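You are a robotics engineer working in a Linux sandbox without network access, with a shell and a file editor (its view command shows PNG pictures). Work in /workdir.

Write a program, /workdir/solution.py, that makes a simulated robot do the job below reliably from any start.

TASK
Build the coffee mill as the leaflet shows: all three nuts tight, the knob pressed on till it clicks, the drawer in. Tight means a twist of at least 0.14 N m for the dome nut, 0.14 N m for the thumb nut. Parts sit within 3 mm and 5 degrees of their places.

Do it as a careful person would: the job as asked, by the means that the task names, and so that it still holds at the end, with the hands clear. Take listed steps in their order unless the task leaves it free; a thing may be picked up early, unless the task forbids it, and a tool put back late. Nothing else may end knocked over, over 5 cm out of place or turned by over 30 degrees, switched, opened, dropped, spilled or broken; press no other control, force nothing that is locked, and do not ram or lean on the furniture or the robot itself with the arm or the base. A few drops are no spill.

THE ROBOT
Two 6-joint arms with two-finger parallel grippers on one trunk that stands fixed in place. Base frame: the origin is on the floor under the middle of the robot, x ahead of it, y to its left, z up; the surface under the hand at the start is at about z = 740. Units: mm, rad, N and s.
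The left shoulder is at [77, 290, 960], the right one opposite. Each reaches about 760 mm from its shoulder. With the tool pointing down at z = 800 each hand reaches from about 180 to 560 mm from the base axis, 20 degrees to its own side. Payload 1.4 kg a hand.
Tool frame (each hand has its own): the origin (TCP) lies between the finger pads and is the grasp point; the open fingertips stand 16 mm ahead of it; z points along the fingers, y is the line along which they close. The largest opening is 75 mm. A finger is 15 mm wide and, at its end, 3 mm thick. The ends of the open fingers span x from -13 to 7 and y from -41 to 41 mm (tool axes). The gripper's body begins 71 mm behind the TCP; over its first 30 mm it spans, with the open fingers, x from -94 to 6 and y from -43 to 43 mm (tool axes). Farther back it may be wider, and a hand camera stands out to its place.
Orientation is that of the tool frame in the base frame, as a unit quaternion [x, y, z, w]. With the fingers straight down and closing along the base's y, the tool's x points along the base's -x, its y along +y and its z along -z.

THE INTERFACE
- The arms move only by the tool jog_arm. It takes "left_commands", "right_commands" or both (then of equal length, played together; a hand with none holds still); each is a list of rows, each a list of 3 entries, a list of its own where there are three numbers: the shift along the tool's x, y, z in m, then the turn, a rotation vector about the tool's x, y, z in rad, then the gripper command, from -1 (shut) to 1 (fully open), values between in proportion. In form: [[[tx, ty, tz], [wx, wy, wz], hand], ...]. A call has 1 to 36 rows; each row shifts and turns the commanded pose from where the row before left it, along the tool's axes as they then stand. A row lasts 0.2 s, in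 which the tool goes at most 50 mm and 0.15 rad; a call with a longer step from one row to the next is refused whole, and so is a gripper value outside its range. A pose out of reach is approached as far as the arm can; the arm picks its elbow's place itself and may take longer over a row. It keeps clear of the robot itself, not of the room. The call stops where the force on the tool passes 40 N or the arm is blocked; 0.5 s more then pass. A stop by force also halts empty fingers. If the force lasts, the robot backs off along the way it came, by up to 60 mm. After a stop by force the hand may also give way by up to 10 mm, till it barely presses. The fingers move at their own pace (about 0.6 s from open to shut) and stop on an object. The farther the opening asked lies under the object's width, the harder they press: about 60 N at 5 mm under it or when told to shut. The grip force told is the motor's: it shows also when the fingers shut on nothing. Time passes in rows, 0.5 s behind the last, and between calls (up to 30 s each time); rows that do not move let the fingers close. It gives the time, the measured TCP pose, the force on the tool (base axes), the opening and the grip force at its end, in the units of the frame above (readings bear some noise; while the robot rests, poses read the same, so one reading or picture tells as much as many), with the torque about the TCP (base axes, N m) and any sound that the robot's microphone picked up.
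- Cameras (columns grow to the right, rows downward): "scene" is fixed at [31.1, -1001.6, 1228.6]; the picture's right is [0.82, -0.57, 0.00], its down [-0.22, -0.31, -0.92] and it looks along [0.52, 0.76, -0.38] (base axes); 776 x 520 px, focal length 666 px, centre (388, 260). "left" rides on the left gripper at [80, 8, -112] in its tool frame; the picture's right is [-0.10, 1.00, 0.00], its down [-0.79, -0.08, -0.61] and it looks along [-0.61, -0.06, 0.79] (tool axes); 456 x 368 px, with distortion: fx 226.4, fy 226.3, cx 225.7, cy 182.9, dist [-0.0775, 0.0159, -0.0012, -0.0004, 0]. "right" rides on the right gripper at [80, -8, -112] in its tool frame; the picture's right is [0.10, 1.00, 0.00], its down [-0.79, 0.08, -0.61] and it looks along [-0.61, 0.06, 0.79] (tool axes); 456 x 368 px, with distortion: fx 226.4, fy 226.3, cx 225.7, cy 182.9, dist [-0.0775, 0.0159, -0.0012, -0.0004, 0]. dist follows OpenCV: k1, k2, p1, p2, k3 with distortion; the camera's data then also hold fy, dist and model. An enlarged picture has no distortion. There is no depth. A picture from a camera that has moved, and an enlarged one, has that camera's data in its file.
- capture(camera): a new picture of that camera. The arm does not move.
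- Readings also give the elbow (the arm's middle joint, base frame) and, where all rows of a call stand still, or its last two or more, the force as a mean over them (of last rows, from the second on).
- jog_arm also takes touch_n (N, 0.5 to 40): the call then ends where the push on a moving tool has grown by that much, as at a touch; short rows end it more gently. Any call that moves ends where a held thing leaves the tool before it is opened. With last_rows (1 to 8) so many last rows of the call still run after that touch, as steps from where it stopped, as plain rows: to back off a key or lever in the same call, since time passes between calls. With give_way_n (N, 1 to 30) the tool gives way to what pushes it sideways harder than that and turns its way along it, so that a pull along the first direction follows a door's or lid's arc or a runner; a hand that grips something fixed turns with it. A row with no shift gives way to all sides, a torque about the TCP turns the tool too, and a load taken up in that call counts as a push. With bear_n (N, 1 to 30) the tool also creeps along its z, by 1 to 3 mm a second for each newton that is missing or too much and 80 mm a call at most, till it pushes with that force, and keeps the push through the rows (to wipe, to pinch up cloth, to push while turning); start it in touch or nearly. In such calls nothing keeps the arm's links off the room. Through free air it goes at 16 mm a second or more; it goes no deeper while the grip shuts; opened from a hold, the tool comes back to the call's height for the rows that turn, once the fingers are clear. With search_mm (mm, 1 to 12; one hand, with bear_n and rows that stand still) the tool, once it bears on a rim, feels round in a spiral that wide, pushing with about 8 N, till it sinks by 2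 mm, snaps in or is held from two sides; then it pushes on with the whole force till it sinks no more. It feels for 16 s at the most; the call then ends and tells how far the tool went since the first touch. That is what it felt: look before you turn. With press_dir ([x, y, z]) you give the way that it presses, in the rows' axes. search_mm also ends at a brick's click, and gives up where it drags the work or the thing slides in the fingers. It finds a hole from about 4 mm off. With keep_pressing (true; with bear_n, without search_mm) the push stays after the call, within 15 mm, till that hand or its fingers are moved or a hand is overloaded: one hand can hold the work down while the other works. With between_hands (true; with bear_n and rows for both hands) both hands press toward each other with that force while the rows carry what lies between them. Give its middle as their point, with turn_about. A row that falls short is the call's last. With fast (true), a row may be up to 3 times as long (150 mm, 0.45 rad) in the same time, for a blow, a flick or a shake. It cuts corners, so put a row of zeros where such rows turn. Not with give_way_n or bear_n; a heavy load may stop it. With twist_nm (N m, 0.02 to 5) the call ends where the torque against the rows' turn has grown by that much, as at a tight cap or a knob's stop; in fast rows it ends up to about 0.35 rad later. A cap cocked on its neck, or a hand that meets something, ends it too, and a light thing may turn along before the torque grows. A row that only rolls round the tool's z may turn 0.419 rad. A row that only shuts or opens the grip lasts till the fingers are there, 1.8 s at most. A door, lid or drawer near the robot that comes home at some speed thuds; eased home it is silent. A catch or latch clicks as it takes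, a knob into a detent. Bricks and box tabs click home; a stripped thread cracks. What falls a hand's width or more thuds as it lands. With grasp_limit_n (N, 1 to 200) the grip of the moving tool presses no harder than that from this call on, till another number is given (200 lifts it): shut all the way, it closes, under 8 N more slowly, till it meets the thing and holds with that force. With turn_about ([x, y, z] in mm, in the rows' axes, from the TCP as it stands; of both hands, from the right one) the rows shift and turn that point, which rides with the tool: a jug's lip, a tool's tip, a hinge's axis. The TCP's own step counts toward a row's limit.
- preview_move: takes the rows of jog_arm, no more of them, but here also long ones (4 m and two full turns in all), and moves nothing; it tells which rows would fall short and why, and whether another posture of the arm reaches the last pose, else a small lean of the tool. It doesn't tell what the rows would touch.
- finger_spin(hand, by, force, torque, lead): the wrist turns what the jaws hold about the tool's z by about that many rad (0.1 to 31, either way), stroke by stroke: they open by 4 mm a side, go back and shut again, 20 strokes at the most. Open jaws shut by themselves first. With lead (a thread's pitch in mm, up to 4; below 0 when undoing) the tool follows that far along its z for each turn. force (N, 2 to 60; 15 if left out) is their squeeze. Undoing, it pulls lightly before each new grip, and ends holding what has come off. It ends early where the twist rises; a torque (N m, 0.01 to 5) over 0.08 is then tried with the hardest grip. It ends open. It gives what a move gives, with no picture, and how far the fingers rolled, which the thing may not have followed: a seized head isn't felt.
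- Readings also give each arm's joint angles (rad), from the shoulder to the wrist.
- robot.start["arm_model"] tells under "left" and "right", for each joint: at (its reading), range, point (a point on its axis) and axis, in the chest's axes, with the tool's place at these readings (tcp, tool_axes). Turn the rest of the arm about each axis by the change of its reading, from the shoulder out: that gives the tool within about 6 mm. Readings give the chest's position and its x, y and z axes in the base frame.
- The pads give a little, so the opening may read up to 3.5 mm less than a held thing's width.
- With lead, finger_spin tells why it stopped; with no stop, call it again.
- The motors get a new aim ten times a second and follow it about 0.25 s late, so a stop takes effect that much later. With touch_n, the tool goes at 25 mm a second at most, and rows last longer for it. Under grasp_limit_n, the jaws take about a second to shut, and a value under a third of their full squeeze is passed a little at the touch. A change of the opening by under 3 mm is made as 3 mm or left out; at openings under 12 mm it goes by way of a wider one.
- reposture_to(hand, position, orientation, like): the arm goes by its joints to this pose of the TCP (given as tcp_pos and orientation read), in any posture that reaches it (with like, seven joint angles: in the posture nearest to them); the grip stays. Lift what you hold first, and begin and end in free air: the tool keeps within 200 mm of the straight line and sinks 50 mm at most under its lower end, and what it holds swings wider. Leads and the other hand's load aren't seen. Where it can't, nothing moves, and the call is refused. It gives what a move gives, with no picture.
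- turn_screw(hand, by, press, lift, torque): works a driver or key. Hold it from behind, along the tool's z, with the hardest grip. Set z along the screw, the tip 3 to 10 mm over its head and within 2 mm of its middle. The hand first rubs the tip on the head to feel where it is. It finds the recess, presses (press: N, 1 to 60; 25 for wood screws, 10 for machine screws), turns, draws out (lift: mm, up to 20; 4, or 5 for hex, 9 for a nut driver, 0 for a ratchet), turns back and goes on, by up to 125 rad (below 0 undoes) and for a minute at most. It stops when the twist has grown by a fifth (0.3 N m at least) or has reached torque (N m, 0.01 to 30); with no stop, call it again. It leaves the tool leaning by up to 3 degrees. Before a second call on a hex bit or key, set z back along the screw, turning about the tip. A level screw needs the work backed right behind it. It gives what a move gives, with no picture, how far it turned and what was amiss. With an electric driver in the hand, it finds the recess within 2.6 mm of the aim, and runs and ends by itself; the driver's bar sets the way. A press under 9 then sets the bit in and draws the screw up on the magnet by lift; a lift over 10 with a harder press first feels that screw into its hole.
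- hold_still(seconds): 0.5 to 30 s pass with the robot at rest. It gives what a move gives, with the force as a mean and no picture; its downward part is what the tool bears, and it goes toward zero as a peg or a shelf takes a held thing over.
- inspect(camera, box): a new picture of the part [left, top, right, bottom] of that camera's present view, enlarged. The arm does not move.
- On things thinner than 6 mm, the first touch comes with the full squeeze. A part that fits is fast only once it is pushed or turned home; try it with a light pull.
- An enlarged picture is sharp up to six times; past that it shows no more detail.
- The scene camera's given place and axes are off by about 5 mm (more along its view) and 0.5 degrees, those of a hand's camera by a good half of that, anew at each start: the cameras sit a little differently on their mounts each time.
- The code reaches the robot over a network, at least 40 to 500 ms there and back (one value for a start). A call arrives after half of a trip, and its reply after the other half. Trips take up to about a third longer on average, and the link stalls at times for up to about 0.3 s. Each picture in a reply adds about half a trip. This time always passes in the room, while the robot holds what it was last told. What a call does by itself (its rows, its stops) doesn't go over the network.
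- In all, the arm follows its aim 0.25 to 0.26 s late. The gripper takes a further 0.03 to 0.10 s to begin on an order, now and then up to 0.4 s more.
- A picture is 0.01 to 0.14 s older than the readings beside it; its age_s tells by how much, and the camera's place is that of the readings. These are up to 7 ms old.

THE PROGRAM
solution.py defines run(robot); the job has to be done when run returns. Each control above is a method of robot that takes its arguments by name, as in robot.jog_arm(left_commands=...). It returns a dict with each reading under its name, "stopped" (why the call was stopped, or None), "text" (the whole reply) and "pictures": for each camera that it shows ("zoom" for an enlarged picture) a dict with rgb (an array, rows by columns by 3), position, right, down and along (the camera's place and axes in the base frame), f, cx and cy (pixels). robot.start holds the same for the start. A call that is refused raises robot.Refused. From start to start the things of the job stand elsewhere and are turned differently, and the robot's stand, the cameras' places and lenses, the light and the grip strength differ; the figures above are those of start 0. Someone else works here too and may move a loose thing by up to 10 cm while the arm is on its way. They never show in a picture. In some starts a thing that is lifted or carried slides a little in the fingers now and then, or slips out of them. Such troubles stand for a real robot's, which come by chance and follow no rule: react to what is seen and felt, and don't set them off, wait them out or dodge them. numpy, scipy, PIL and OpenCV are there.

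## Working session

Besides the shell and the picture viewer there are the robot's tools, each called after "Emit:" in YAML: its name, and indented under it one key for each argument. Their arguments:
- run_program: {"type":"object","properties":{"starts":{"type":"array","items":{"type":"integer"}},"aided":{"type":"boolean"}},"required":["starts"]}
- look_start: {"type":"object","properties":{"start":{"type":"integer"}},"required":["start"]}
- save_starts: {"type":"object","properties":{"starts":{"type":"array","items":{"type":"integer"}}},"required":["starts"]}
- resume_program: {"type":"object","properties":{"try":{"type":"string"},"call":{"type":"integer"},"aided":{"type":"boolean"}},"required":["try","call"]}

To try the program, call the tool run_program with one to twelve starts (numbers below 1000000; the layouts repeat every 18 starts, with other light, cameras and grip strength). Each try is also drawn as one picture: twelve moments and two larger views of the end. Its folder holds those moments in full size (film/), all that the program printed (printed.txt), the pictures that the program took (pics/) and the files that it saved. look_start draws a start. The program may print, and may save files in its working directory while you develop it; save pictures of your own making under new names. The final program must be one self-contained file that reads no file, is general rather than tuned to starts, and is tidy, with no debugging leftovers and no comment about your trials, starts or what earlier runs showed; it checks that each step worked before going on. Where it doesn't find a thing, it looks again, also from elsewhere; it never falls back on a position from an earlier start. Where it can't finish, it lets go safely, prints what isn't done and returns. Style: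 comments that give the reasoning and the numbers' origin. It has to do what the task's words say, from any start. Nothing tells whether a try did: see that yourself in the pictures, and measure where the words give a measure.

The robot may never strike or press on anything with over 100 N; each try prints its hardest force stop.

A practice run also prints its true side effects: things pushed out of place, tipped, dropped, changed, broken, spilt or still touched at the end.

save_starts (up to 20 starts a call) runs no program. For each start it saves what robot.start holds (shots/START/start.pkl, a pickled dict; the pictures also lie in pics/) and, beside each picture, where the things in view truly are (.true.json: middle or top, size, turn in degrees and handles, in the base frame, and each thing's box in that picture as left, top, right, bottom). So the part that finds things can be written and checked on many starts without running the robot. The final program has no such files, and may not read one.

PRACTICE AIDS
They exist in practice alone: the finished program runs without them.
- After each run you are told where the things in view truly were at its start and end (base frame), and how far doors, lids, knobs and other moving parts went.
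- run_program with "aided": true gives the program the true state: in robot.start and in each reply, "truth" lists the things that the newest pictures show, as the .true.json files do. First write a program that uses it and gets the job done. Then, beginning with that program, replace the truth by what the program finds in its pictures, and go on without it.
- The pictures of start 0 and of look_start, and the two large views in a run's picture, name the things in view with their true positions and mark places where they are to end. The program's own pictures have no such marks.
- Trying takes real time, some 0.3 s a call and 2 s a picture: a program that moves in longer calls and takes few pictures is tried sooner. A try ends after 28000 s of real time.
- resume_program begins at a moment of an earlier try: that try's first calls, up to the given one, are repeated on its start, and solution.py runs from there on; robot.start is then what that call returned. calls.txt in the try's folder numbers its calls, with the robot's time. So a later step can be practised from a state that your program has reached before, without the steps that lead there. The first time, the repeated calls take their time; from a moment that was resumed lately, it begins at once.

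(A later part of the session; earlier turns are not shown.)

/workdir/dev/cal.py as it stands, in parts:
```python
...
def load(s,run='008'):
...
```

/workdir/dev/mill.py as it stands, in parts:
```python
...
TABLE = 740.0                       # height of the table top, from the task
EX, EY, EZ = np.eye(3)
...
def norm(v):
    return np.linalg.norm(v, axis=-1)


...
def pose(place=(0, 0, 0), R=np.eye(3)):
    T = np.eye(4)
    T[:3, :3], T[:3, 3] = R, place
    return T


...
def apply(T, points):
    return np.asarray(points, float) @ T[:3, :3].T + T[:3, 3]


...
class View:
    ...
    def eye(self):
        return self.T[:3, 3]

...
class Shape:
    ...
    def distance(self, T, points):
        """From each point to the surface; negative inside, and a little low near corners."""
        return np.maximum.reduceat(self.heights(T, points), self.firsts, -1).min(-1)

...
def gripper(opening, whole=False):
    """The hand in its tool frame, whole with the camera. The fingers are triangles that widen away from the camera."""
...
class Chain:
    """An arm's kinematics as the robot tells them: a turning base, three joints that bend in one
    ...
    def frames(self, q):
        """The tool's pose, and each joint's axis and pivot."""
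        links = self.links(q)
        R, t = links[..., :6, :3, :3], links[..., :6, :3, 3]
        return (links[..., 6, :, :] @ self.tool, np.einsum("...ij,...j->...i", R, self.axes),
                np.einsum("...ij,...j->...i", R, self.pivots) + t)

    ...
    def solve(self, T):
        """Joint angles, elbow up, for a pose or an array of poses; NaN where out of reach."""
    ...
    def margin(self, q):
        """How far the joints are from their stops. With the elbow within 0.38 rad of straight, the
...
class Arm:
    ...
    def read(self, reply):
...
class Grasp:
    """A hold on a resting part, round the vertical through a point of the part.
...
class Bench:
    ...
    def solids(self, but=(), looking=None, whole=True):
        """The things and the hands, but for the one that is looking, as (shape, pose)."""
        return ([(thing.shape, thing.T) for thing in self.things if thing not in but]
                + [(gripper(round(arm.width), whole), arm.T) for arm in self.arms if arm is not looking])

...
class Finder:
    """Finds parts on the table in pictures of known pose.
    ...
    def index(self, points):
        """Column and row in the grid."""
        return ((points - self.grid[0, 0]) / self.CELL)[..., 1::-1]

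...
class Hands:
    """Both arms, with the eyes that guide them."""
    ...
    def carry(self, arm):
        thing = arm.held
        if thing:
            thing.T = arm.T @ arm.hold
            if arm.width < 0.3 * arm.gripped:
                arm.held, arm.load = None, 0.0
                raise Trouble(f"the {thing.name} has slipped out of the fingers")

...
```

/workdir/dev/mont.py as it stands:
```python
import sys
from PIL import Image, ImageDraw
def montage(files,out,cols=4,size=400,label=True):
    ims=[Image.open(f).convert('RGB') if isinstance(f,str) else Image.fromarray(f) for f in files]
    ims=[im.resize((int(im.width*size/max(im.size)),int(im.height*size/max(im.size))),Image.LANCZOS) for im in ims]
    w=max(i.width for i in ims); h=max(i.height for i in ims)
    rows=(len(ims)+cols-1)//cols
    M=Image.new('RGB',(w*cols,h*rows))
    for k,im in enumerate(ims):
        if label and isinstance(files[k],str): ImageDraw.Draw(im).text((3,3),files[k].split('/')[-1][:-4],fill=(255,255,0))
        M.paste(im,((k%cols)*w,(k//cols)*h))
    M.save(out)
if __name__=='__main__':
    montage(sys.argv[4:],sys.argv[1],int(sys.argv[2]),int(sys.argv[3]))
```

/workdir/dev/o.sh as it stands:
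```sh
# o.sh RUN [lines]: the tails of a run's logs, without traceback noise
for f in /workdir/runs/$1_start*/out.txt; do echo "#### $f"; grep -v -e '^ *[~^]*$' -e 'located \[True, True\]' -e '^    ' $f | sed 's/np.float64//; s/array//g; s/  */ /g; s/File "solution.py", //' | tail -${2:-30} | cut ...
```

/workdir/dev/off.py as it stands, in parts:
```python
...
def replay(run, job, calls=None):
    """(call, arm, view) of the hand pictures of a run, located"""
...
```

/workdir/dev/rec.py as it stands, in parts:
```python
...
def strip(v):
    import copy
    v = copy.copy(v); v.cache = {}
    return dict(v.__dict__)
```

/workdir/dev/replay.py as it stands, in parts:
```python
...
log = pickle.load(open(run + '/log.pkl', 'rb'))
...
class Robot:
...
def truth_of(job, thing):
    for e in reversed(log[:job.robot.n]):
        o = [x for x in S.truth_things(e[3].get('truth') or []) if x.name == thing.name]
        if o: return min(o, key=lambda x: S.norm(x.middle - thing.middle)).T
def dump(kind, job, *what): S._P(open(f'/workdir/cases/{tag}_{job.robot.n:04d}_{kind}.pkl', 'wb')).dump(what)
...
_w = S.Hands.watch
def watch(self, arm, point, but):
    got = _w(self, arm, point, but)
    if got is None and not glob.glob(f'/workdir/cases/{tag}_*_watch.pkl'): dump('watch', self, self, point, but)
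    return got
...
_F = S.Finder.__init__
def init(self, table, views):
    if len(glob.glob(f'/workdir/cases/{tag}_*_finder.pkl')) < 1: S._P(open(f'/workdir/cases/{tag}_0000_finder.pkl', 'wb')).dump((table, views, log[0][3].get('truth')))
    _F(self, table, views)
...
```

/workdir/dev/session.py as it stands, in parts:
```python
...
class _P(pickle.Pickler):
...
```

```bash
cd /workdir && sed -n '/^\[611 /,$p' runs/046_start69/out.txt | grep -v -e located | cut -c1-190 | sed 's/  */ /g'; python dev/mont.py v/a.png 4 320 runs/046_start62/snaps/{023,026,027,031}*.jpg runs/046_start69/snaps/{034,037,038,044,045,046,047,049}*.jpg
```

```text
[611 1061s] stuck left [-0.13 1.73 1.19 0.52 -0.11 0.48] F [-1.6 0.7 -1. ] w 18.5 
[619 1075s] inside left [-0.39 3.29 0.42 0.59 -0.18 0.5 ] F [-0.9 -0.5 -2.8] w 18.2 
[623 1080s] pressed left [ 0.02 2.65 10.18 0.79 -0.68 0.38] F [-1.5 0.9 8.8] w 18.2 
[627 1080s] refit hopper 0.23 [-1.28 -0.22 -0.52 -0.7 1.41 -0.62] at [ 388.96 118.45 837.82 -120.42 0.74] snap 48
[627 1080s] seat [-3.45 -1.16 10.33 0.38 1.04]
[627 1080s] !! TROUBLE the hopper does not reach its seat @ set_hopper>set_home | 
[631 1089s] !! TROUBLE the hopper does not come off the mill @ start_afresh>let_go>lay_down>lift_off | 
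[635 1096s] !! TROUBLE the hopper does not come off the mill @ start_afresh>let_go>lay_down>lift_off | 
[641 1107s] !! TROUBLE the hopper does not come off the mill @ start_afresh>let_go>lay_down>lift_off | 
[655 1141s] down left [ 1.1 0.38 -0.66 -0.08 -0.27 0.07] F [-1.1 -1. 3.3] w 18.2 
[660 1146s] refit hopper 0.0 [0. 0. 0. 0. 0. 0.] at [ 396.5 574.69 740. -119.99 0. ] snap 50
[660 1146s] !! TROUBLE the hopper is not where it should be @ start_afresh>let_go>lay_down>put_down>find_again | 
!! GAVE UP hopper
== end 1153.5
```

View /workdir/v/a.png

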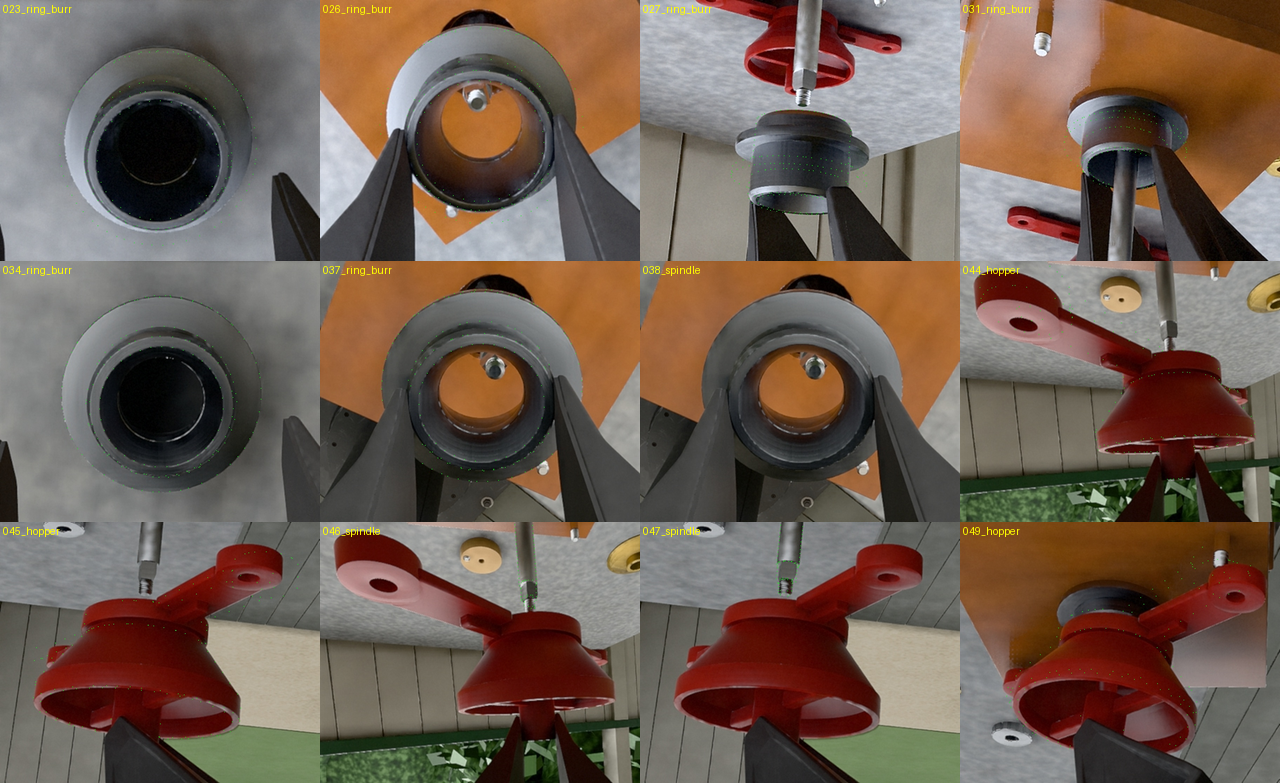

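```bash
cd /workdir && echo "## 59"; sed -n '1,/checkpoint box/p' runs/046_start59/out.txt | grep -v -e located -e lifted -e 'down ' | cut -c1-200 | sed 's/  */ /g; s/np.float64//; s/array//g' | sed -n '1,8p;22,52p'; grep -h -e stock -e closer runs/046_start5[47]/out.txt | cut -c1-150 | head -24
```

```text
## 59
[46 74s] stock
[46 74s] site [ 331.7 63.92 740. -176. 0. ] ['ring burr', 'setting ring']
[46 74s] plan setting ring 10 0 relay ((0.96), 'left', 0, ([391.73, -36.15, 740. , 15.56, 0. ]), '->', ([420., 390., 740., 15., 0.])) cpu 57
[49 111s] refit setting ring 0.7 [-0.04 -0.1 0. 0. 0. 1.35] at [391.69 -36.25 740. 16.91 0. ] snap 1
[58 123s] shut left [ 0.65 -0.19 0.33 0.06 -0.2 0. ] F [1.3 0. 0. ] w 31.5 
[63 132s] !! TROUBLE the setting ring has slipped out of the fingers @ set_box>move_aside>put_down>go>travel>carry | stopped in row 7 (left hand): the held thing left the tool; the commanded pose is n
[112 220s] stock
[112 220s] site [ 331.7 63.92 740. -176. 0. ] ['ring burr', 'setting ring']
[186 381s] shut left [-0.64 -0.12 -2.52 0.21 0.6 0.08] F [ 1.1 -0.9 -0.6] w 52.2 
[189 385s] hauled left [22.91 -7.2 6.76 -2. -4.93 0.42] F [ 3.9 -1.6 -0.7] w 52.2 None
[195 392s] refit box 0.38 [ 1.4 -1.68 0. 0. 0. -1.28] at [ 366.24 51.91 740. -176.85 0. ] snap 9
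[198 394s] refit box 0.54 [ 1.12 -0.14 0. 0. 0. -2.8 ] at [ 367.35 51.77 740. -177.14 0. ] snap 10
[202 401s] shut left [-0.05 0.32 -0.74 0.38 0.15 -0.13] F [-0.8 0.4 0. ] w 52.2 
[205 406s] hauled left [24.94 -6.73 7.28 -2.23 -5.05 0.68] F [ 5.2 -0.5 0.4] w 52.2 None
[211 412s] refit box 0.36 [ 1.56 -1.7 0. 0. 0. -0.82] at [ 369.13 51.77 740. -176.11 0. ] snap 11
[214 415s] refit box 0.61 [ 0.86 0.17 0. 0. 0. -0.15] at [ 369.99 51.94 740. -176.27 0. ] snap 12
[218 422s] shut left [-0.49 -0.16 0.93 -0.17 0.04 0.07] F [-1.1 0.9 -0.2] w 52.2 
[221 426s] hauled left [25.71 -7.71 7.37 -2.24 -5.33 0.61] F [ 4.2 -0.9 0.3] w 52.2 None
[227 432s] refit box 0.44 [-0.04 -0.33 0. 0. 0. -0.64] at [ 369.02 52.08 740. -175.97 0. ] snap 13
[230 435s] refit box 0.57 [ 0.69 -0.23 0. 0. 0. -0.14] at [ 369.71 51.85 740. -176.11 0. ] snap 14
[234 442s] shut left [-0.32 0.44 -0. 0.2 0.11 -0.08] F [0. 0. 0.2] w 52.2 
[237 446s] hauled left [19.01 -8.74 5.86 -2.48 -3.81 1.09] F [ 3.5 -0.8 0.4] w 52.2 None
[243 452s] refit box 0.47 [-1.94 0.24 0. 0. 0. -1.29] at [ 368.1 56.19 740. -173.57 0. ] snap 15
[246 455s] refit box 0.56 [ 0.52 -0.54 0. 0. 0. -0.1 ] at [ 368.62 55.66 740. -173.67 0. ] snap 16
[250 462s] shut left [-0.57 -0.02 -0.78 0.22 0.33 -0.11] F [ 0.3 -1.1 0. ] w 52.2 
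[253 466s] hauled left [22.91 -6.75 6.91 -1.93 -4.78 1.01] F [ 3.6 -1. -0.4] w 52.2 None
[259 472s] refit box 0.47 [-1. -2.82 0. 0. 0. -0.15] at [ 364.56 56.06 740. -175. 0. ] snap 17
[262 475s] refit box 0.58 [ 0.63 -0.11 0. 0. 0. -0.14] at [ 365.19 55.94 740. -175.14 0. ] snap 18
[266 481s] shut left [ 0.58 0.47 -0.4 0.26 0.1 0.04] F [0.1 0.4 0.4] w 52.2 
[269 485s] hauled left [21.37 -5.4 6.45 -1.76 -4.4 0.87] F [ 3.4 -1. -0.6] w 52.2 None
[275 492s] refit box 0.47 [-0.09 -2.56 0. 0. 0. 0.38] at [ 363.05 58.1 740. -174.6 0. ] snap 19
[278 494s] refit box 0.59 [ 0.7 -0.34 0. 0. 0. -0.17] at [ 363.75 57.77 740. -174.77 0. ] snap 20
[282 501s] shut left [0.08 0.4 0.64 0.08 0.37 0.07] F [-0.8 -0.4 -0.2] w 52.2 
[285 505s] hauled left [20.87 -4.41 5.91 -1.34 -4.15 0.84] F [ 3. -0.3 -1.6] w 52.2 None
[291 512s] refit box 0.5 [-0.66 -1.04 0. 0. 0. -0.6 ] at [ 360.87 56.08 740. -175.74 0. ] snap 21
[294 514s] refit box 0.53 [ 0.72 -0.08 0. 0. 0. -0.07] at [ 361.59 56. 740. -175.8 0. ] snap 22
[298 521s] shut left [ 0.22 -0.23 0.49 0.27 0.19 -0.21] F [-0.3 0.6 -0.1] w 52.2 
[301 525s] hauled left [20.35 -4.77 6.12 -1.77 -3.97 0.93] F [ 3.6 -0.5 -2.1] w 52.2 None
[307 532s] refit box 0.47 [-0.23 -1.16 0. 0. 0. -1.21] at [ 360.83 54.99 740. -176.3 0. ] snap 23
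[47 72s] stock thumb nut MISSING
[558 893s] stock
[1443 1705s] !! TROUBLE the left arm was stopped on its way (out of reach) @ start_afresh>take_stock>survey>park>travel | left hand out of reach, appr
[1448 1711s] !! TROUBLE the left arm was stopped on its way (out of reach) @ start_afresh>take_stock>survey>park>travel | left hand out of reach, appr
[1453 1717s] !! TROUBLE the left arm was stopped on its way (out of reach) @ start_afresh>take_stock>survey>park>travel | left hand out of reach, appr
[49 81s] stock dome nut MISSING
[413 698s] stock dome nut MISSING
[696 1211s] stock dome nut MISSING
[1278 2000s] stock dome nut MISSING
[1647 2580s] stock dome nut MISSING
[1687 2666s] stock dome nut MISSING
[1725 2750s] stock dome nut MISSING
[1769 2848s] stock dome nut MISSING
```

```bash
cd /workdir && cat dev/replay.py; grep -c closer runs/046_*/out.txt; cat src/40_eyes.py
```

```text
"""replay.py RUNDIR: runs that try's own solution.py on its recorded replies; dumps the seeing cases to cases/."""
import sys, os, glob, json, pickle, importlib.util, numpy as np, cv2
run = os.path.abspath(sys.argv[1]); start = run.split('start')[-1]; tag = os.path.basename(run)
log = pickle.load(open(run + '/log.pkl', 'rb'))
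files = [f for f in sorted(glob.glob(run + '/pics/*.png'), key=lambda f: int(os.path.basename(f).split('_')[0])) if not os.path.basename(f).startswith('000')]
class End(BaseException): pass
class Robot:
    class Refused(Exception): pass
    def __init__(s): s.start = pickle.load(open(run + '/start.pkl' if os.path.exists(run + '/start.pkl') else f'/workdir/shots/{start}/start.pkl', 'rb')); s.i = 0; s.k = 0
    def __getattr__(s, name):
        def call(**kw):
            if s.i >= len(log): raise End
            n, nm, k, r = log[s.i]; s.i += 1
            if nm != name: print('diverged at', n, nm, name); raise End
            r = dict(r)
            if name in ('capture', 'inspect'):
                f = files[s.k]; s.k += 1
                d = json.load(open(f[:-4] + '.json')); d['rgb'] = np.ascontiguousarray(cv2.imread(f)[..., ::-1])
                r['pictures'] = {'zoom' if name == 'inspect' else kw['camera']: d}
            return r
        return call
os.makedirs(f'/tmp/replay/{tag}', exist_ok=True); os.chdir(f'/tmp/replay/{tag}')
spec = importlib.util.spec_from_file_location('solution', run + '/solution.py'); S = importlib.util.module_from_spec(spec); sys.modules['solution'] = S; spec.loader.exec_module(S)
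os.makedirs('/workdir/cases', exist_ok=True)
def truth_of(job, thing):
    for e in reversed(log[:job.robot.n]):
        o = [x for x in S.truth_things(e[3].get('truth') or []) if x.name == thing.name]
        if o: return min(o, key=lambda x: S.norm(x.middle - thing.middle)).T
def dump(kind, job, *what): S._P(open(f'/workdir/cases/{tag}_{job.robot.n:04d}_{kind}.pkl', 'wb')).dump(what)
_fa = S.Hands.find_again
def find_again(self, thing, views):
    bl = [s for s in self.bench.solids([thing], whole=False) if s[0].distance(s[1], thing.middle) < 200]
    dump('again_' + thing.name.replace(' ', '_'), self, thing.name, thing.T, views, bl, truth_of(self, thing)); return _fa(self, thing, views)
S.Hands.find_again = find_again
_w = S.Hands.watch
def watch(self, arm, point, but):
    got = _w(self, arm, point, but)
    if got is None and not glob.glob(f'/workdir/cases/{tag}_*_watch.pkl'): dump('watch', self, self, point, but)
    return got
S.Hands.watch = watch
_F = S.Finder.__init__
def init(self, table, views):
    if len(glob.glob(f'/workdir/cases/{tag}_*_finder.pkl')) < 1: S._P(open(f'/workdir/cases/{tag}_0000_finder.pkl', 'wb')).dump((table, views, log[0][3].get('truth')))
    _F(self, table, views)
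S.Finder.__init__ = init
try: S.run(Robot())
except End: pass
runs/046_start54/out.txt:0
runs/046_start55/out.txt:0
runs/046_start57/out.txt:0
runs/046_start59/out.txt:0
runs/046_start60/out.txt:0
runs/046_start62/out.txt:0
runs/046_start68/out.txt:0
runs/046_start69/out.txt:0


# ---------------------------------------------------------------------------------------------
# Looking
# ---------------------------------------------------------------------------------------------

class Eyes:
    """Takes pictures and puts them into the table's frame."""

    def __init__(self, robot):
        self.robot = robot
        self.map = TableMap()
        self.scene = View(robot.start["pictures"]["scene"])
        self.area = self.map.coarse[12:92:2, 16:-16:2].reshape(-1, 3)      # within the arms' reach
        self.mounted = set()        # the arms whose camera's place has been measured

    def enlarged(self, camera, wide, points, margin=0.0, most=6.0):
        """An enlarged picture round the points, from a camera that hasn't moved since wide."""
        pixels = wide.project(np.reshape(points, (-1, 3)))
        middle = (pixels.min(0) + pixels.max(0)) / 2
        size = np.ptp(pixels, axis=0) + 2 * margin * wide.scale_at(np.mean(points, 0))
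        half = wide.size * np.clip((size / wide.size).max(), 1 / most, 1) / 2
        middle = np.clip(middle, half, wide.size - half)
        box = [int(round(v)) for v in (*(middle - half), *(middle + half))]
        view = View(self.robot.inspect(camera=camera, box=box)["pictures"]["zoom"])
        view.T = wide.T @ inv(wide.given) @ view.given
        if wide.blind.any():
            grid = np.stack(np.meshgrid(*(np.arange(0, n + 3, 4) for n in view.size)), -1)
            covered = sample(wide.blind.astype(np.float32),
                             wide.project(view.eye + 100 * view.rays(grid)))
            view.blind = cv2.warpAffine(covered, np.array([[4.0, 0, 0], [0, 4.0, 0]]),
                                        tuple(map(int, view.size))) > 0.5
        return view

    def hidden_by(self, body):
        """The share of the table that the body hides from the scene camera."""
        return body.hides(np.eye(4), self.area, self.scene.eye).mean()

    def scene_tiles(self, bodies):
        """Enlarged pictures of all of the table that the scene camera sees past the bodies."""
        self.scene.blind[:] = False
        for body in bodies:
            self.scene.cover(body, np.eye(4))
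        area = self.area[self.scene.shows(self.scene.project(self.area), 0)]
        pixels = self.scene.project(area)
        cell = np.floor(3 * (pixels - pixels.min(0)) / (np.ptp(pixels, axis=0) + 1)) @ [1, 3]
        return [self.enlarged("scene", self.scene, area[cell == k], 25, 3.5)
                for k in range(9) if np.sum(cell == k) > 20]

    def capture(self, arm):
        view = View(self.robot.capture(camera=arm.side)["pictures"][arm.side])
        self.place(view, arm, arm.T)
        return view

    @staticmethod
    def place(view, arm, tool):
        view.T, view.blind[:] = tool @ arm.mount, False
        view.cover(gripper(round(arm.width)), tool)

    def look(self, arm):
        """A picture from the hand, which also refreshes the knowledge of the hand's true pose."""
        view = self.capture(arm)
        covariance = self.map.locate(view, 6)
        if covariance is None:
            covariance = self.map.locate(view, 25)
        view.located = covariance is not None
        if view.located:
            if arm.held is None:    # a load bends the arm, and that must not be learnt
                self.teach(arm, view, arm.q, arm.slack, covariance)
            arm.bias = arm.bias + change_between(arm.T, view.T @ inv(arm.mount))
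        return view

    @staticmethod
    def teach(arm, view, q, slack, covariance):
        tool = view.T @ inv(arm.mount)
        carry = np.hstack([np.eye(6)[:, :3], lever(np.eye(3), view.eye, tool[:3, 3])])
        arm.drift.learn(q, slack, change_between(arm.chain.forward(q), tool),
                        carry @ covariance @ carry.T)

    def find_mount(self, arm):
        """Measure where the camera sits on the hand, by where it sees the open fingers."""
        wide = self.capture(arm)
        wide.T, wide.blind[:] = arm.mount, False
        view = self.enlarged(arm.side, wide, [[0, 45, 10], [0, -45, 10]], 10)
        T, borne = fit(fingertips(arm.width), np.eye(4), [view], 3 * np.eye(6)[:, :3], 9)
        if borne > 0.75:
            arm.mount = inv(T) @ arm.mount
            self.mounted.add(arm)

    def calibrate(self, tiles, shots):
        """Find the true poses of the scene camera and of the shots (arm, view, angles, slack).

        Every two pictures must agree on the table's grain. That leaves the shift, turn and scale
        of the whole open, and these follow from the arms' readings."""
        for arm, view, q, slack in shots:
            self.place(view, arm, nudged(arm.chain.forward(q), arm.drift.error(q, slack)))
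        views = [self.scene] + [view for _, view, _, _ in shots]
        mounts = [np.eye(4)] + [arm.mount for arm, *_ in shots]
        guesses = [view.T @ inv(mount) for view, mount in zip(views, mounts)]
        doubts = [np.diag(np.square([6.0] * 3 + [0.009] * 3))]     # of the scene camera, as told
        for arm, group in groupby(shots, lambda shot: shot[0]):
            _, _, qs, slacks = zip(*group)
            doubts.append(arm.drift.covariance(
                np.array(qs), [arm.drift.features(*state)[1] for state in zip(qs, slacks)]))
        prior = np.linalg.inv(block_diag(*doubts))
        errors = np.zeros((len(views), 6))

        def camera(k, change=0):
            return nudged(guesses[k], errors[k] + change) @ mounts[k]

        for search in (60, 8):
            grains = [self.map.blend(tiles)] + [self.map.grain_of(view)[0] for view in views[1:]]
            pairs = []
            for i, j in combinations(range(len(views)), 2):
                in_j, in_i = self.map.match(grains[j], grains[i], search)
                if len(in_i) >= 8:
                    pairs.append((i, j, views[i].project(in_i), views[j].project(in_j)))
            for tolerance in np.geomspace(search, search / 14, 5):
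                H, pull = prior.copy(), prior @ errors.ravel()
                for i, j, in_i, in_j in pairs:
                    miss, J = slopes(lambda d: views[j].project(
                        views[i].on_level(in_i, T=camera(i, d[:6])), camera(j, d[6:])) - in_j,
                        np.tile(POSE_STEPS, 2))
                    index = np.r_[6 * i:6 * i + 6, 6 * j:6 * j + 6]
                    square, side = normal_equations(miss, J, tolerance)
                    H[np.ix_(index, index)] += square
                    pull[index] += side
                errors -= np.linalg.solve(H, pull).reshape(-1, 6)
            for k, view in enumerate(views):
                view.T = camera(k)
            for tile in tiles:
                tile.T = self.scene.T @ inv(self.scene.given) @ tile.given
        self.map.survey(tiles + views[1:])
        for arm, view, q, slack in shots:
            covariance = self.map.locate(view, 4)
            if covariance is not None:
                self.teach(arm, view, q, slack, covariance)
```

```bash
cd /workdir && python - <<'E'
s=open('dev/replay.py').read()
s=s.replace("def watch(self, arm, point, but):\n    got = _w(self, arm, point, but)","def watch(self, arm, point, but, *a):\n    got = _w(self, arm, point, but, *a)")
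s=s.replace("if got is None and not glob.glob(f'/workdir/cases/{tag}_*_watch.pkl'): dump('watch', self, self, point, but)","if got is None and not a: dump('watch', self, self, point, but)")
i=s.index("def init(self, table, views):"); j=s.index("S.Finder.__init__ = init")
s=s[:i]+'''def init(self, table, views):
    job = sys._getframe(1).f_locals['self']; n = job.robot.n
    tr = [t for e in log[max(n - 45, 0):n] for t in e[3].get('truth') or []][::-1]
    S._P(open(f'/workdir/cases/{tag}_{n:04d}_finder.pkl', 'wb')).dump((table, views, tr, [(t.name, t.T, t.seat) for t in job.stock]))
    _F(self, table, views)
'''+s[j:]
open('dev/replay.py','w').write(s)
E
df -h /workdir | tail -1; du -sh cases runs; export OMP_NUM_THREADS=1 OPENBLAS_NUM_THREADS=1
(nohup sh -c 'for s in 57 62 69 55; do python dev/replay.py runs/046_start$s; done' > /tmp/rp1.log 2>&1 &); (nohup sh -c 'for s in 54 60 59 68; do python dev/replay.py runs/046_start$s; done' > /tmp/rp2.log 2>&1 &)
cat src/25_shapes.py
```

```text
/dev/vda        252G  6.4G   75G   8% /
228M	cases
3.7G	runs


# ---------------------------------------------------------------------------------------------
# Shapes, and fitting them to pictures
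# ---------------------------------------------------------------------------------------------

def circle(radius, z, at=(0, 0)):
    angles = np.linspace(0, 2 * np.pi, 41 if radius > 5 else 21)
    return np.c_[at[0] + radius * np.cos(angles), at[1] + radius * np.sin(angles), 0 * angles + z]


def turned(*profile, at=(0, 0)):
    """Corners of a round body from the (radius, height) pairs of its profile."""
    return np.vstack([circle(radius, z, at)[1:] for radius, z in profile])


def rod(radius, low, high, at=(0, 0)):
    return turned((radius, low), (radius, high), at=at)


def block(xs, ys, zs):
    """Corners of a box; a single number stands for the span from minus to plus that much."""
    spans = [span if np.ndim(span) else (-span, span) for span in (xs, ys, zs)]
    return np.stack(np.meshgrid(*spans), -1).reshape(-1, 3).astype(float)


def rectangle(xs, ys, zs):
    """The closed outline of a box that is flat along one axis, given there as [position]."""
    return block(xs, ys, zs)[[0, 1, 3, 2, 0]]


def thinned(points, cell=3.0):
    return points[np.unique(np.floor(points / cell), axis=0, return_index=True)[1]]


class Shape:
    """A union of convex solids, each given by its paint and corners, with lines on the surface."""

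    def __init__(self, *solids, lines=()):
        self.paints = [paint for paint, _ in solids]
        self.solids = [corners for _, corners in solids]
        self.corners = np.vstack(self.solids)
        self.middle = (self.corners.min(0) + self.corners.max(0)) / 2
        self.radius = norm(self.corners - self.middle).max()
        planes, ends, sides = [], [], []
        for corners in self.solids:
            hull = ConvexHull(corners)
            planes.append(np.unique(hull.equations.round(4), axis=0))
            face, opposite = np.nonzero(hull.neighbors > np.arange(len(hull.neighbors))[:, None])
            ends.append(corners[hull.simplices[face[:, None], (opposite[:, None] + [1, 2]) % 3]])
            sides.append(hull.equations[np.c_[face, hull.neighbors[face, opposite]], :3])
        for line in lines:
            ends.append(np.stack([line[:-1], line[1:]], 1))
            sides.append(0 * ends[-1])
        self.planes = np.vstack(planes).astype(np.float32)
        self.firsts = np.cumsum([0] + [len(p) for p in planes[:-1]])
        ends, sides = np.vstack(ends), np.vstack(sides)
        flatness = np.sum(sides[:, 0] * sides[:, 1], -1)
        real = flatness < 0.9999
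        self.ends, self.sides, self.sharp = ends[real], sides[real], flatness[real] < 0.75
        self.knots = thinned(self.corners)

    @cached_property
    def wire(self):
        """Points along all edges."""
        return thinned(np.vstack([np.linspace(a, b, int(norm(b - a) / 2) + 2) for a, b in self.ends]))

    def heights(self, T, points):
        """Of the points over each face's plane."""
        local = apply(inv(T), points).astype(np.float32)
        return local @ self.planes[:, :3].T + self.planes[:, 3]

    def distance(self, T, points):
        """From each point to the surface; negative inside, and a little low near corners."""
        return np.maximum.reduceat(self.heights(T, points), self.firsts, -1).min(-1)

    def gap(self, T, other, where):
        """The room between this shape and another; only roughly where it is over 25 mm."""
        apart = self.distance(T, apply(where, other.middle)) - other.radius
        if apart > 25:
            return apart
        return min(self.distance(T, apply(where, other.wire)).min(),
                   other.distance(where, apply(T, self.knots)).min())

    def hides(self, T, points, eye, skin=0.25):
        """Whether the line from each point to the eye runs deeper than skin through a solid."""
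        near, far = self.heights(T, points) + skin, self.heights(T, eye) + skin
        crossing = near / np.where(near == far, 1e-6, near - far)
        enters = np.maximum.reduceat(np.where(near > far, crossing, 0), self.firsts, -1)
        leaves = np.minimum.reduceat(np.where(near <= far, crossing, 1), self.firsts, -1)
        return np.any(np.minimum(leaves, 1) > np.maximum(enters, 0), -1)

    def outline(self, T, view, blockers=(), count=400):
        """Evenly spread points on the visible edges, and the edges' directions, in own axes."""
        facing = np.einsum("nsi,ni->ns", self.sides, apply(inv(T), view.eye) - self.ends[:, 0]) >= 0
        ends = self.ends[(facing[:, 0] != facing[:, 1]) | (self.sharp & facing[:, 0])]
        pixels = view.project(apply(T, ends))
        lengths = np.minimum(norm(pixels[:, 1] - pixels[:, 0]), 1000) + 1e-6
        run = np.cumsum(lengths)
        at = np.linspace(0, run[-1], int(min(run[-1] / 2, count)) + 2)[1:-1]
        edge = np.searchsorted(run, at)
        along = ends[edge, 1] - ends[edge, 0]
        points = ends[edge, 1] - along * ((run[edge] - at) / lengths[edge])[:, None]
        world = apply(T, points)
        seen = view.shows(view.project(world), 3)
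        for shape, where, skin in [(self, T, 0.25)] + [(*blocker, -0.7) for blocker in blockers]:
            seen[seen] = ~shape.hides(where, world[seen], view.eye, skin)
        return points[seen], unit(along[seen])

    def draw(self, image, T, view, values=None):
        """Fill the solids into an image of the view, the far ones first."""
        solids = [apply(T, corners) for corners in self.solids]
        for k in np.argsort([-norm(corners.mean(0) - view.eye) for corners in solids]):
            hull = cv2.convexHull(np.rint(view.project(solids[k]) * 8).astype(np.int32))
            cv2.fillConvexPoly(image, hull, 1 if values is None else int(values[k]), shift=3)
        return image


def edges_near(view, pixels, normals, reach):
    """The offset along each normal of the likeliest edge within reach px, and its strength."""
    step = max(reach / 8, 0.7)
    offsets = np.arange(-9, 10) * step
    light = np.log(sample(view.blurred(0.7 * 2 ** round(np.log2(step / 0.7))),
                          pixels[:, None] + offsets[:, None] * normals[:, None]) + 15)
    slope = norm(light[:, 2:] - light[:, :-2]) / np.sqrt(3)
    low, mid, high = slope[:, :-2], slope[:, 1:-1], slope[:, 2:]
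    offsets = offsets[2:-2] + step * (low - high) / np.minimum(2 * (low + high - 2 * mid), -1e-6)
    strength = np.where((mid >= low) & (mid > high), mid ** 2 / (mid ** 2 + 0.08 ** 2), 0)
    best = np.argmax(np.sqrt(mid) * strength * np.exp(-1.5 * (offsets / reach) ** 2), 1)
    rows = np.arange(len(best))
    return np.clip(offsets[rows, best], -9 * step, 9 * step), strength[rows, best]


def fit(shape, T, views, freedom, reach, blockers=()):
    """Move a shape from T until its edges lie on those in the pictures, up to reach mm away.

    The columns of freedom are the changes of pose that are likely (one standard deviation).
    Gives the pose, and the share of the visible outline that the pictures bear out."""
    start, x = T, np.zeros(freedom.shape[1])
    middle = apply(T, shape.middle)
    scales = [view.scale_at(middle) for view in views]
    rounds = int(np.log(max(reach * max(scales, default=0) / 2.5, 1)) / np.log(1.5)) + 3
    for k in range(rounds):
        if k % 3 == 0:
            outlines = [shape.outline(T, view, blockers) for view in views]
        H, pull, borne = np.eye(len(x)), -x, []
        for view, scale, (points, along) in zip(views, scales, outlines):
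            if len(points) < 8:
                continue
            world = apply(T, points)
            pixels = view.project(world)
            normals = unit(view.project(world + 0.1 * along @ T[:3, :3].T) - pixels) @ QUARTER_TURN
            span = max(reach * scale / 1.5 ** k, 2.5)
            offsets, strength = edges_near(view, pixels, normals, span)
            push = np.stack([np.sum((view.project(world + 0.1 * e) - pixels) * normals, -1) / 0.1
                             for e in np.eye(3)], -1)
            J = np.c_[push, np.cross(world - T[:3, 3], push)] @ freedom
            weight, step = strength, np.zeros(len(x))
            for _ in range(4):      # neighbouring points err alike, so each counts for little
                gain = J.T * weight / (span / 2) ** 2
                step = np.linalg.solve(np.eye(len(x)) + gain @ J, gain @ offsets - x)
                weight = strength / (1 + ((offsets - J @ step) / (span / 4)) ** 2)
            H, pull = H + gain @ J, pull + gain @ offsets
            borne.append(strength * (np.abs(offsets) < max(1.0, 0.4 * scale)))
        if not borne:
            return start, 0.0
        x = x + np.linalg.solve(H, pull)
        T = nudged(start, freedom @ x)
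    return T, np.concatenate(borne).mean()


def agreement(shape, T, views, blockers=(), turnings=(0,), shifts=np.zeros((1, 3)), grain=1.2):
    """How well the pictures' edges run along a shape's outline: 1 if all do, 0 if by chance.

    It is given for each small turn about the vertical (rows) and each shift (columns)."""
    middle, total, count = apply(T, shape.middle), np.zeros((len(turnings), len(shifts))), 30
    for view in views:
        points, along = shape.outline(T, view, blockers, 150)
        if len(points) < 8:
            continue
        shrink = min(1 / (grain * view.scale_at(middle)), 1)
        field = view.edge_field(2 ** (round(2 * np.log2(shrink)) / 2))
        moves = view.project(middle + shifts) - view.project(middle)
        for row, angle in zip(total, turnings):
            S = pose(middle, rot(EZ * angle)) @ shifted(T, -middle)
            pixels = view.project(apply(S, points))
            x, y = unit(view.project(apply(S, points + 0.1 * along)) - pixels).T
            pixels = pixels + moves[:, None]
            values = sample(field, (pixels + 0.5) * field.shape[1::-1] / view.size - 0.5)
            row += np.einsum("sp,spk,pk->s", view.shows(pixels), values, np.c_[y * y - x * x, -2 * x * y])
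        count += len(points)
    return total / count


QUARTER_TURN = np.array([[0.0, 1.0], [-1.0, 0.0]])
```

```bash
cd /workdir && pkill -f replay.py; sleep 1; pkill -f replay.py; sleep 1; pkill -f replay.py; sleep 1; pkill -f replay.py; python - <<'E'
s=open('dev/replay.py').read()
s=s.replace("try: S.run(Robot())","""_ch = S.Hands.check_hold
def check_hold(self, arm, views):
    self.carry(arm); th = arm.held
    bl = [s for s in self.bench.solids([th], whole=False) if s[0].distance(s[1], th.middle) < 200]
    dump('hold_' + th.name.replace(' ', '_'), self, th.name, th.T, [S.strip(v) for v in views], bl, arm.T, truth_of(self, th)); return _ch(self, arm, views)
S.Hands.check_hold = check_hold
try: S.run(Robot())""")
open('dev/replay.py','w').write(s)
E
pgrep -fa replay; export OMP_NUM_THREADS=1 OPENBLAS_NUM_THREADS=1
(nohup sh -c 'for s in 57 62 69 55; do python dev/replay.py runs/046_start$s; done' > /tmp/rp1.log 2>&1 &); (nohup sh -c 'for s in 54 60 59 68; do python dev/replay.py runs/046_start$s; done' > /tmp/rp2.log 2>&1 &)
cat > dev/t41.py <<'E'
from off import *
st=pickle.load(open('runs/046_start55/start.pkl','rb')); C=Chain(st,'left')
for name,lows in [('ring burr',(26.5,29)),('thumb nut',(3,7)),('dome nut',(2,6)),('sleeve',(2,7)),('setting ring',(1.5,4)),('lid',(5,11)),('hopper',(49,56))]:
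  for low in lows:
    out=[]
    for lean in range(44,70,2):
        g=Grasp(name,(0,0,0),low,0,lean,20)
        hand=gripper(40,True); c=apply(g.T,hand.knots)[:,2]
        rs=np.arange(600,800,2.); Ts=np.array([pose((60+r,300,TABLE))@g.T for r in rs])
        ok=C.margin(C.solve(Ts))>0.07; ok2=C.margin(C.solve(Ts+(pose(40*EZ)-np.eye(4))))>0.07; ok3=C.margin(C.solve(Ts))>0.0
        out.append(f'{lean}:{rs[ok&ok2].max():.0f}/{rs[ok3].max():.0f}({c[hand.knots[:,2]<-40].min():.0f})')
        if c[hand.knots[:,2]<-40].min()<-3: break
    print(name,low,*out[-6:])
print(C.base,C.shoulder,C.lengths,C.wrist)
E
python dev/t41.py; cat > dev/t42.py <<'E'
from off import *
def segd(a0,a1,b0,b1):
    A=np.linspace(a0,a1,12);B=np.linspace(b0,b1,12); return norm(A[:,None]-B[None]).min()
segs=[(0,1),(1,2),(2,3),(3,4),(4,5),(4,6)]
best=np.full((6,6),999.)
for run in sorted(glob.glob('runs/046_*'))+glob.glob('runs/044_*')+glob.glob('runs/03*'):
    if not os.path.exists(run+'/log.pkl'): continue
    log=pickle.load(open(run+'/log.pkl','rb')); st=pickle.load(open('runs/046_start55/start.pkl' if not os.path.exists(run+'/start.pkl') else run+'/start.pkl','rb'))
    C={s:Chain(st,s) for s in('left','right')}
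    for i,name,k,r in log[::2]:
        if name!='jog_arm' or r['right_tcp_pos'][1]<-300: continue
        q={s:np.array(r[s+'_joint angles'])[Chain.JOINTS] for s in C}; P={}
        for s in C:
            T,_,p=C[s].frames(q[s]); P[s]=np.vstack([p[1:4],apply(T,C[s].wrist),apply(T,(-44,0,-71)),apply(T,(0,0,10)),apply(T,(80,0,-112))])
        best=np.minimum(best,[[segd(P['left'][a],P['left'][b],P['right'][c],P['right'][d]) for c,d in segs] for a,b in segs])
print(best.round())
E
python dev/t42.py
```

```text
ring burr 26.5 52:692/698(21) 54:698/704(16) 56:706/710(11) 58:712/716(5) 60:718/722(0) 62:724/728(-5)
ring burr 29 54:698/704(18) 56:706/710(13) 58:712/716(8) 60:718/722(3) 62:724/728(-2) 64:728/732(-7)
thumb nut 3 44:664/670(18) 46:672/676(13) 48:678/684(8) 50:686/690(3) 52:694/698(-2) 54:700/704(-8)
thumb nut 7 44:664/670(22) 46:672/676(17) 48:678/684(12) 50:686/690(7) 52:694/698(2) 54:700/704(-4)
dome nut 2 44:664/670(17) 46:672/676(12) 48:680/684(7) 50:686/690(2) 52:694/698(-3)
dome nut 6 44:664/670(21) 46:672/676(16) 48:678/684(11) 50:686/690(6) 52:694/698(1) 54:700/704(-5)
sleeve 2 44:664/670(17) 46:672/676(12) 48:680/684(7) 50:686/690(2) 52:694/698(-3)
sleeve 7 44:664/670(22) 46:672/676(17) 48:678/684(12) 50:686/690(7) 52:694/698(2) 54:700/704(-4)
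setting ring 1.5 44:664/670(17) 46:672/676(12) 48:680/684(6) 50:686/690(1) 52:694/696(-4)
setting ring 4 44:664/670(19) 46:672/676(14) 48:678/684(9) 50:686/690(4) 52:694/698(-1) 54:700/704(-7)
lid 5 44:664/670(20) 46:672/676(15) 48:678/684(10) 50:686/690(5) 52:694/698(-0) 54:700/704(-6)
lid 11 46:670/676(21) 48:678/684(16) 50:686/690(11) 52:692/698(6) 54:700/704(0) 56:706/710(-5)
hopper 49 58:710/716(28) 60:718/722(23) 62:724/728(18) 64:730/734(13) 66:734/738(8) 68:740/742(3)
hopper 56 58:710/716(35) 60:716/722(30) 62:722/728(25) 64:728/734(20) 66:734/738(15) 68:740/744(10)
[ 60. 300. 919.] [ 19.97 959.9 ] [263.97 252.28  73.97] [ -43.99   -0.02 -166.27]
[[410. 165. 137. 119. 122. 122.]
 [319. 166. 158. 153. 162. 162.]
 [315. 227. 193. 138. 138. 138.]
 [316. 242. 180.  95.  78.  95.]
 [360. 250. 181.  95.  58.  95.]
 [318. 206. 151.  75.  73.  75.]]
```

```bash
cd /workdir; ls; wc -l src/*.py; ls cases | wc -l; tail -3 /tmp/rp1.log /tmp/rp2.log; ps aux | grep python | head; free -m
```

```text
cases
dev
pics
runs
shots
solution.py
src
start0
v
   121 src/10_geometry.py
   227 src/20_camera.py
   195 src/25_shapes.py
    83 src/26_parts.py
   417 src/30_arm.py
   137 src/40_eyes.py
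   202 src/50_plan.py
   199 src/55_find.py
   407 src/60_hands.py
    28 src/68_seats.py
    89 src/70_job.py
   159 src/72_mill.py
   146 src/74_nuts.py
   230 src/76_top.py
    51 src/80_run.py
  2691 total
442
agent    11299  0.0  0.1   5260  4224 ?        S    21:24   0:00 sh -c for s in 57 62 69 55; do python dev/replay.py runs/046_start$s; done
agent    11301  0.0  0.1   5260  4128 ?        S    21:24   0:00 sh -c for s in 54 60 59 68; do python dev/replay.py runs/046_start$s; done
agent    11346  0.0  0.0   4320  2680 ?        S    21:34   0:00 grep python
               total        used        free      shared  buff/cache   available
Mem:            3984        1020        1873          13        1343        2964
Swap:              0           0           0tail: option used in invalid context -- 3
```

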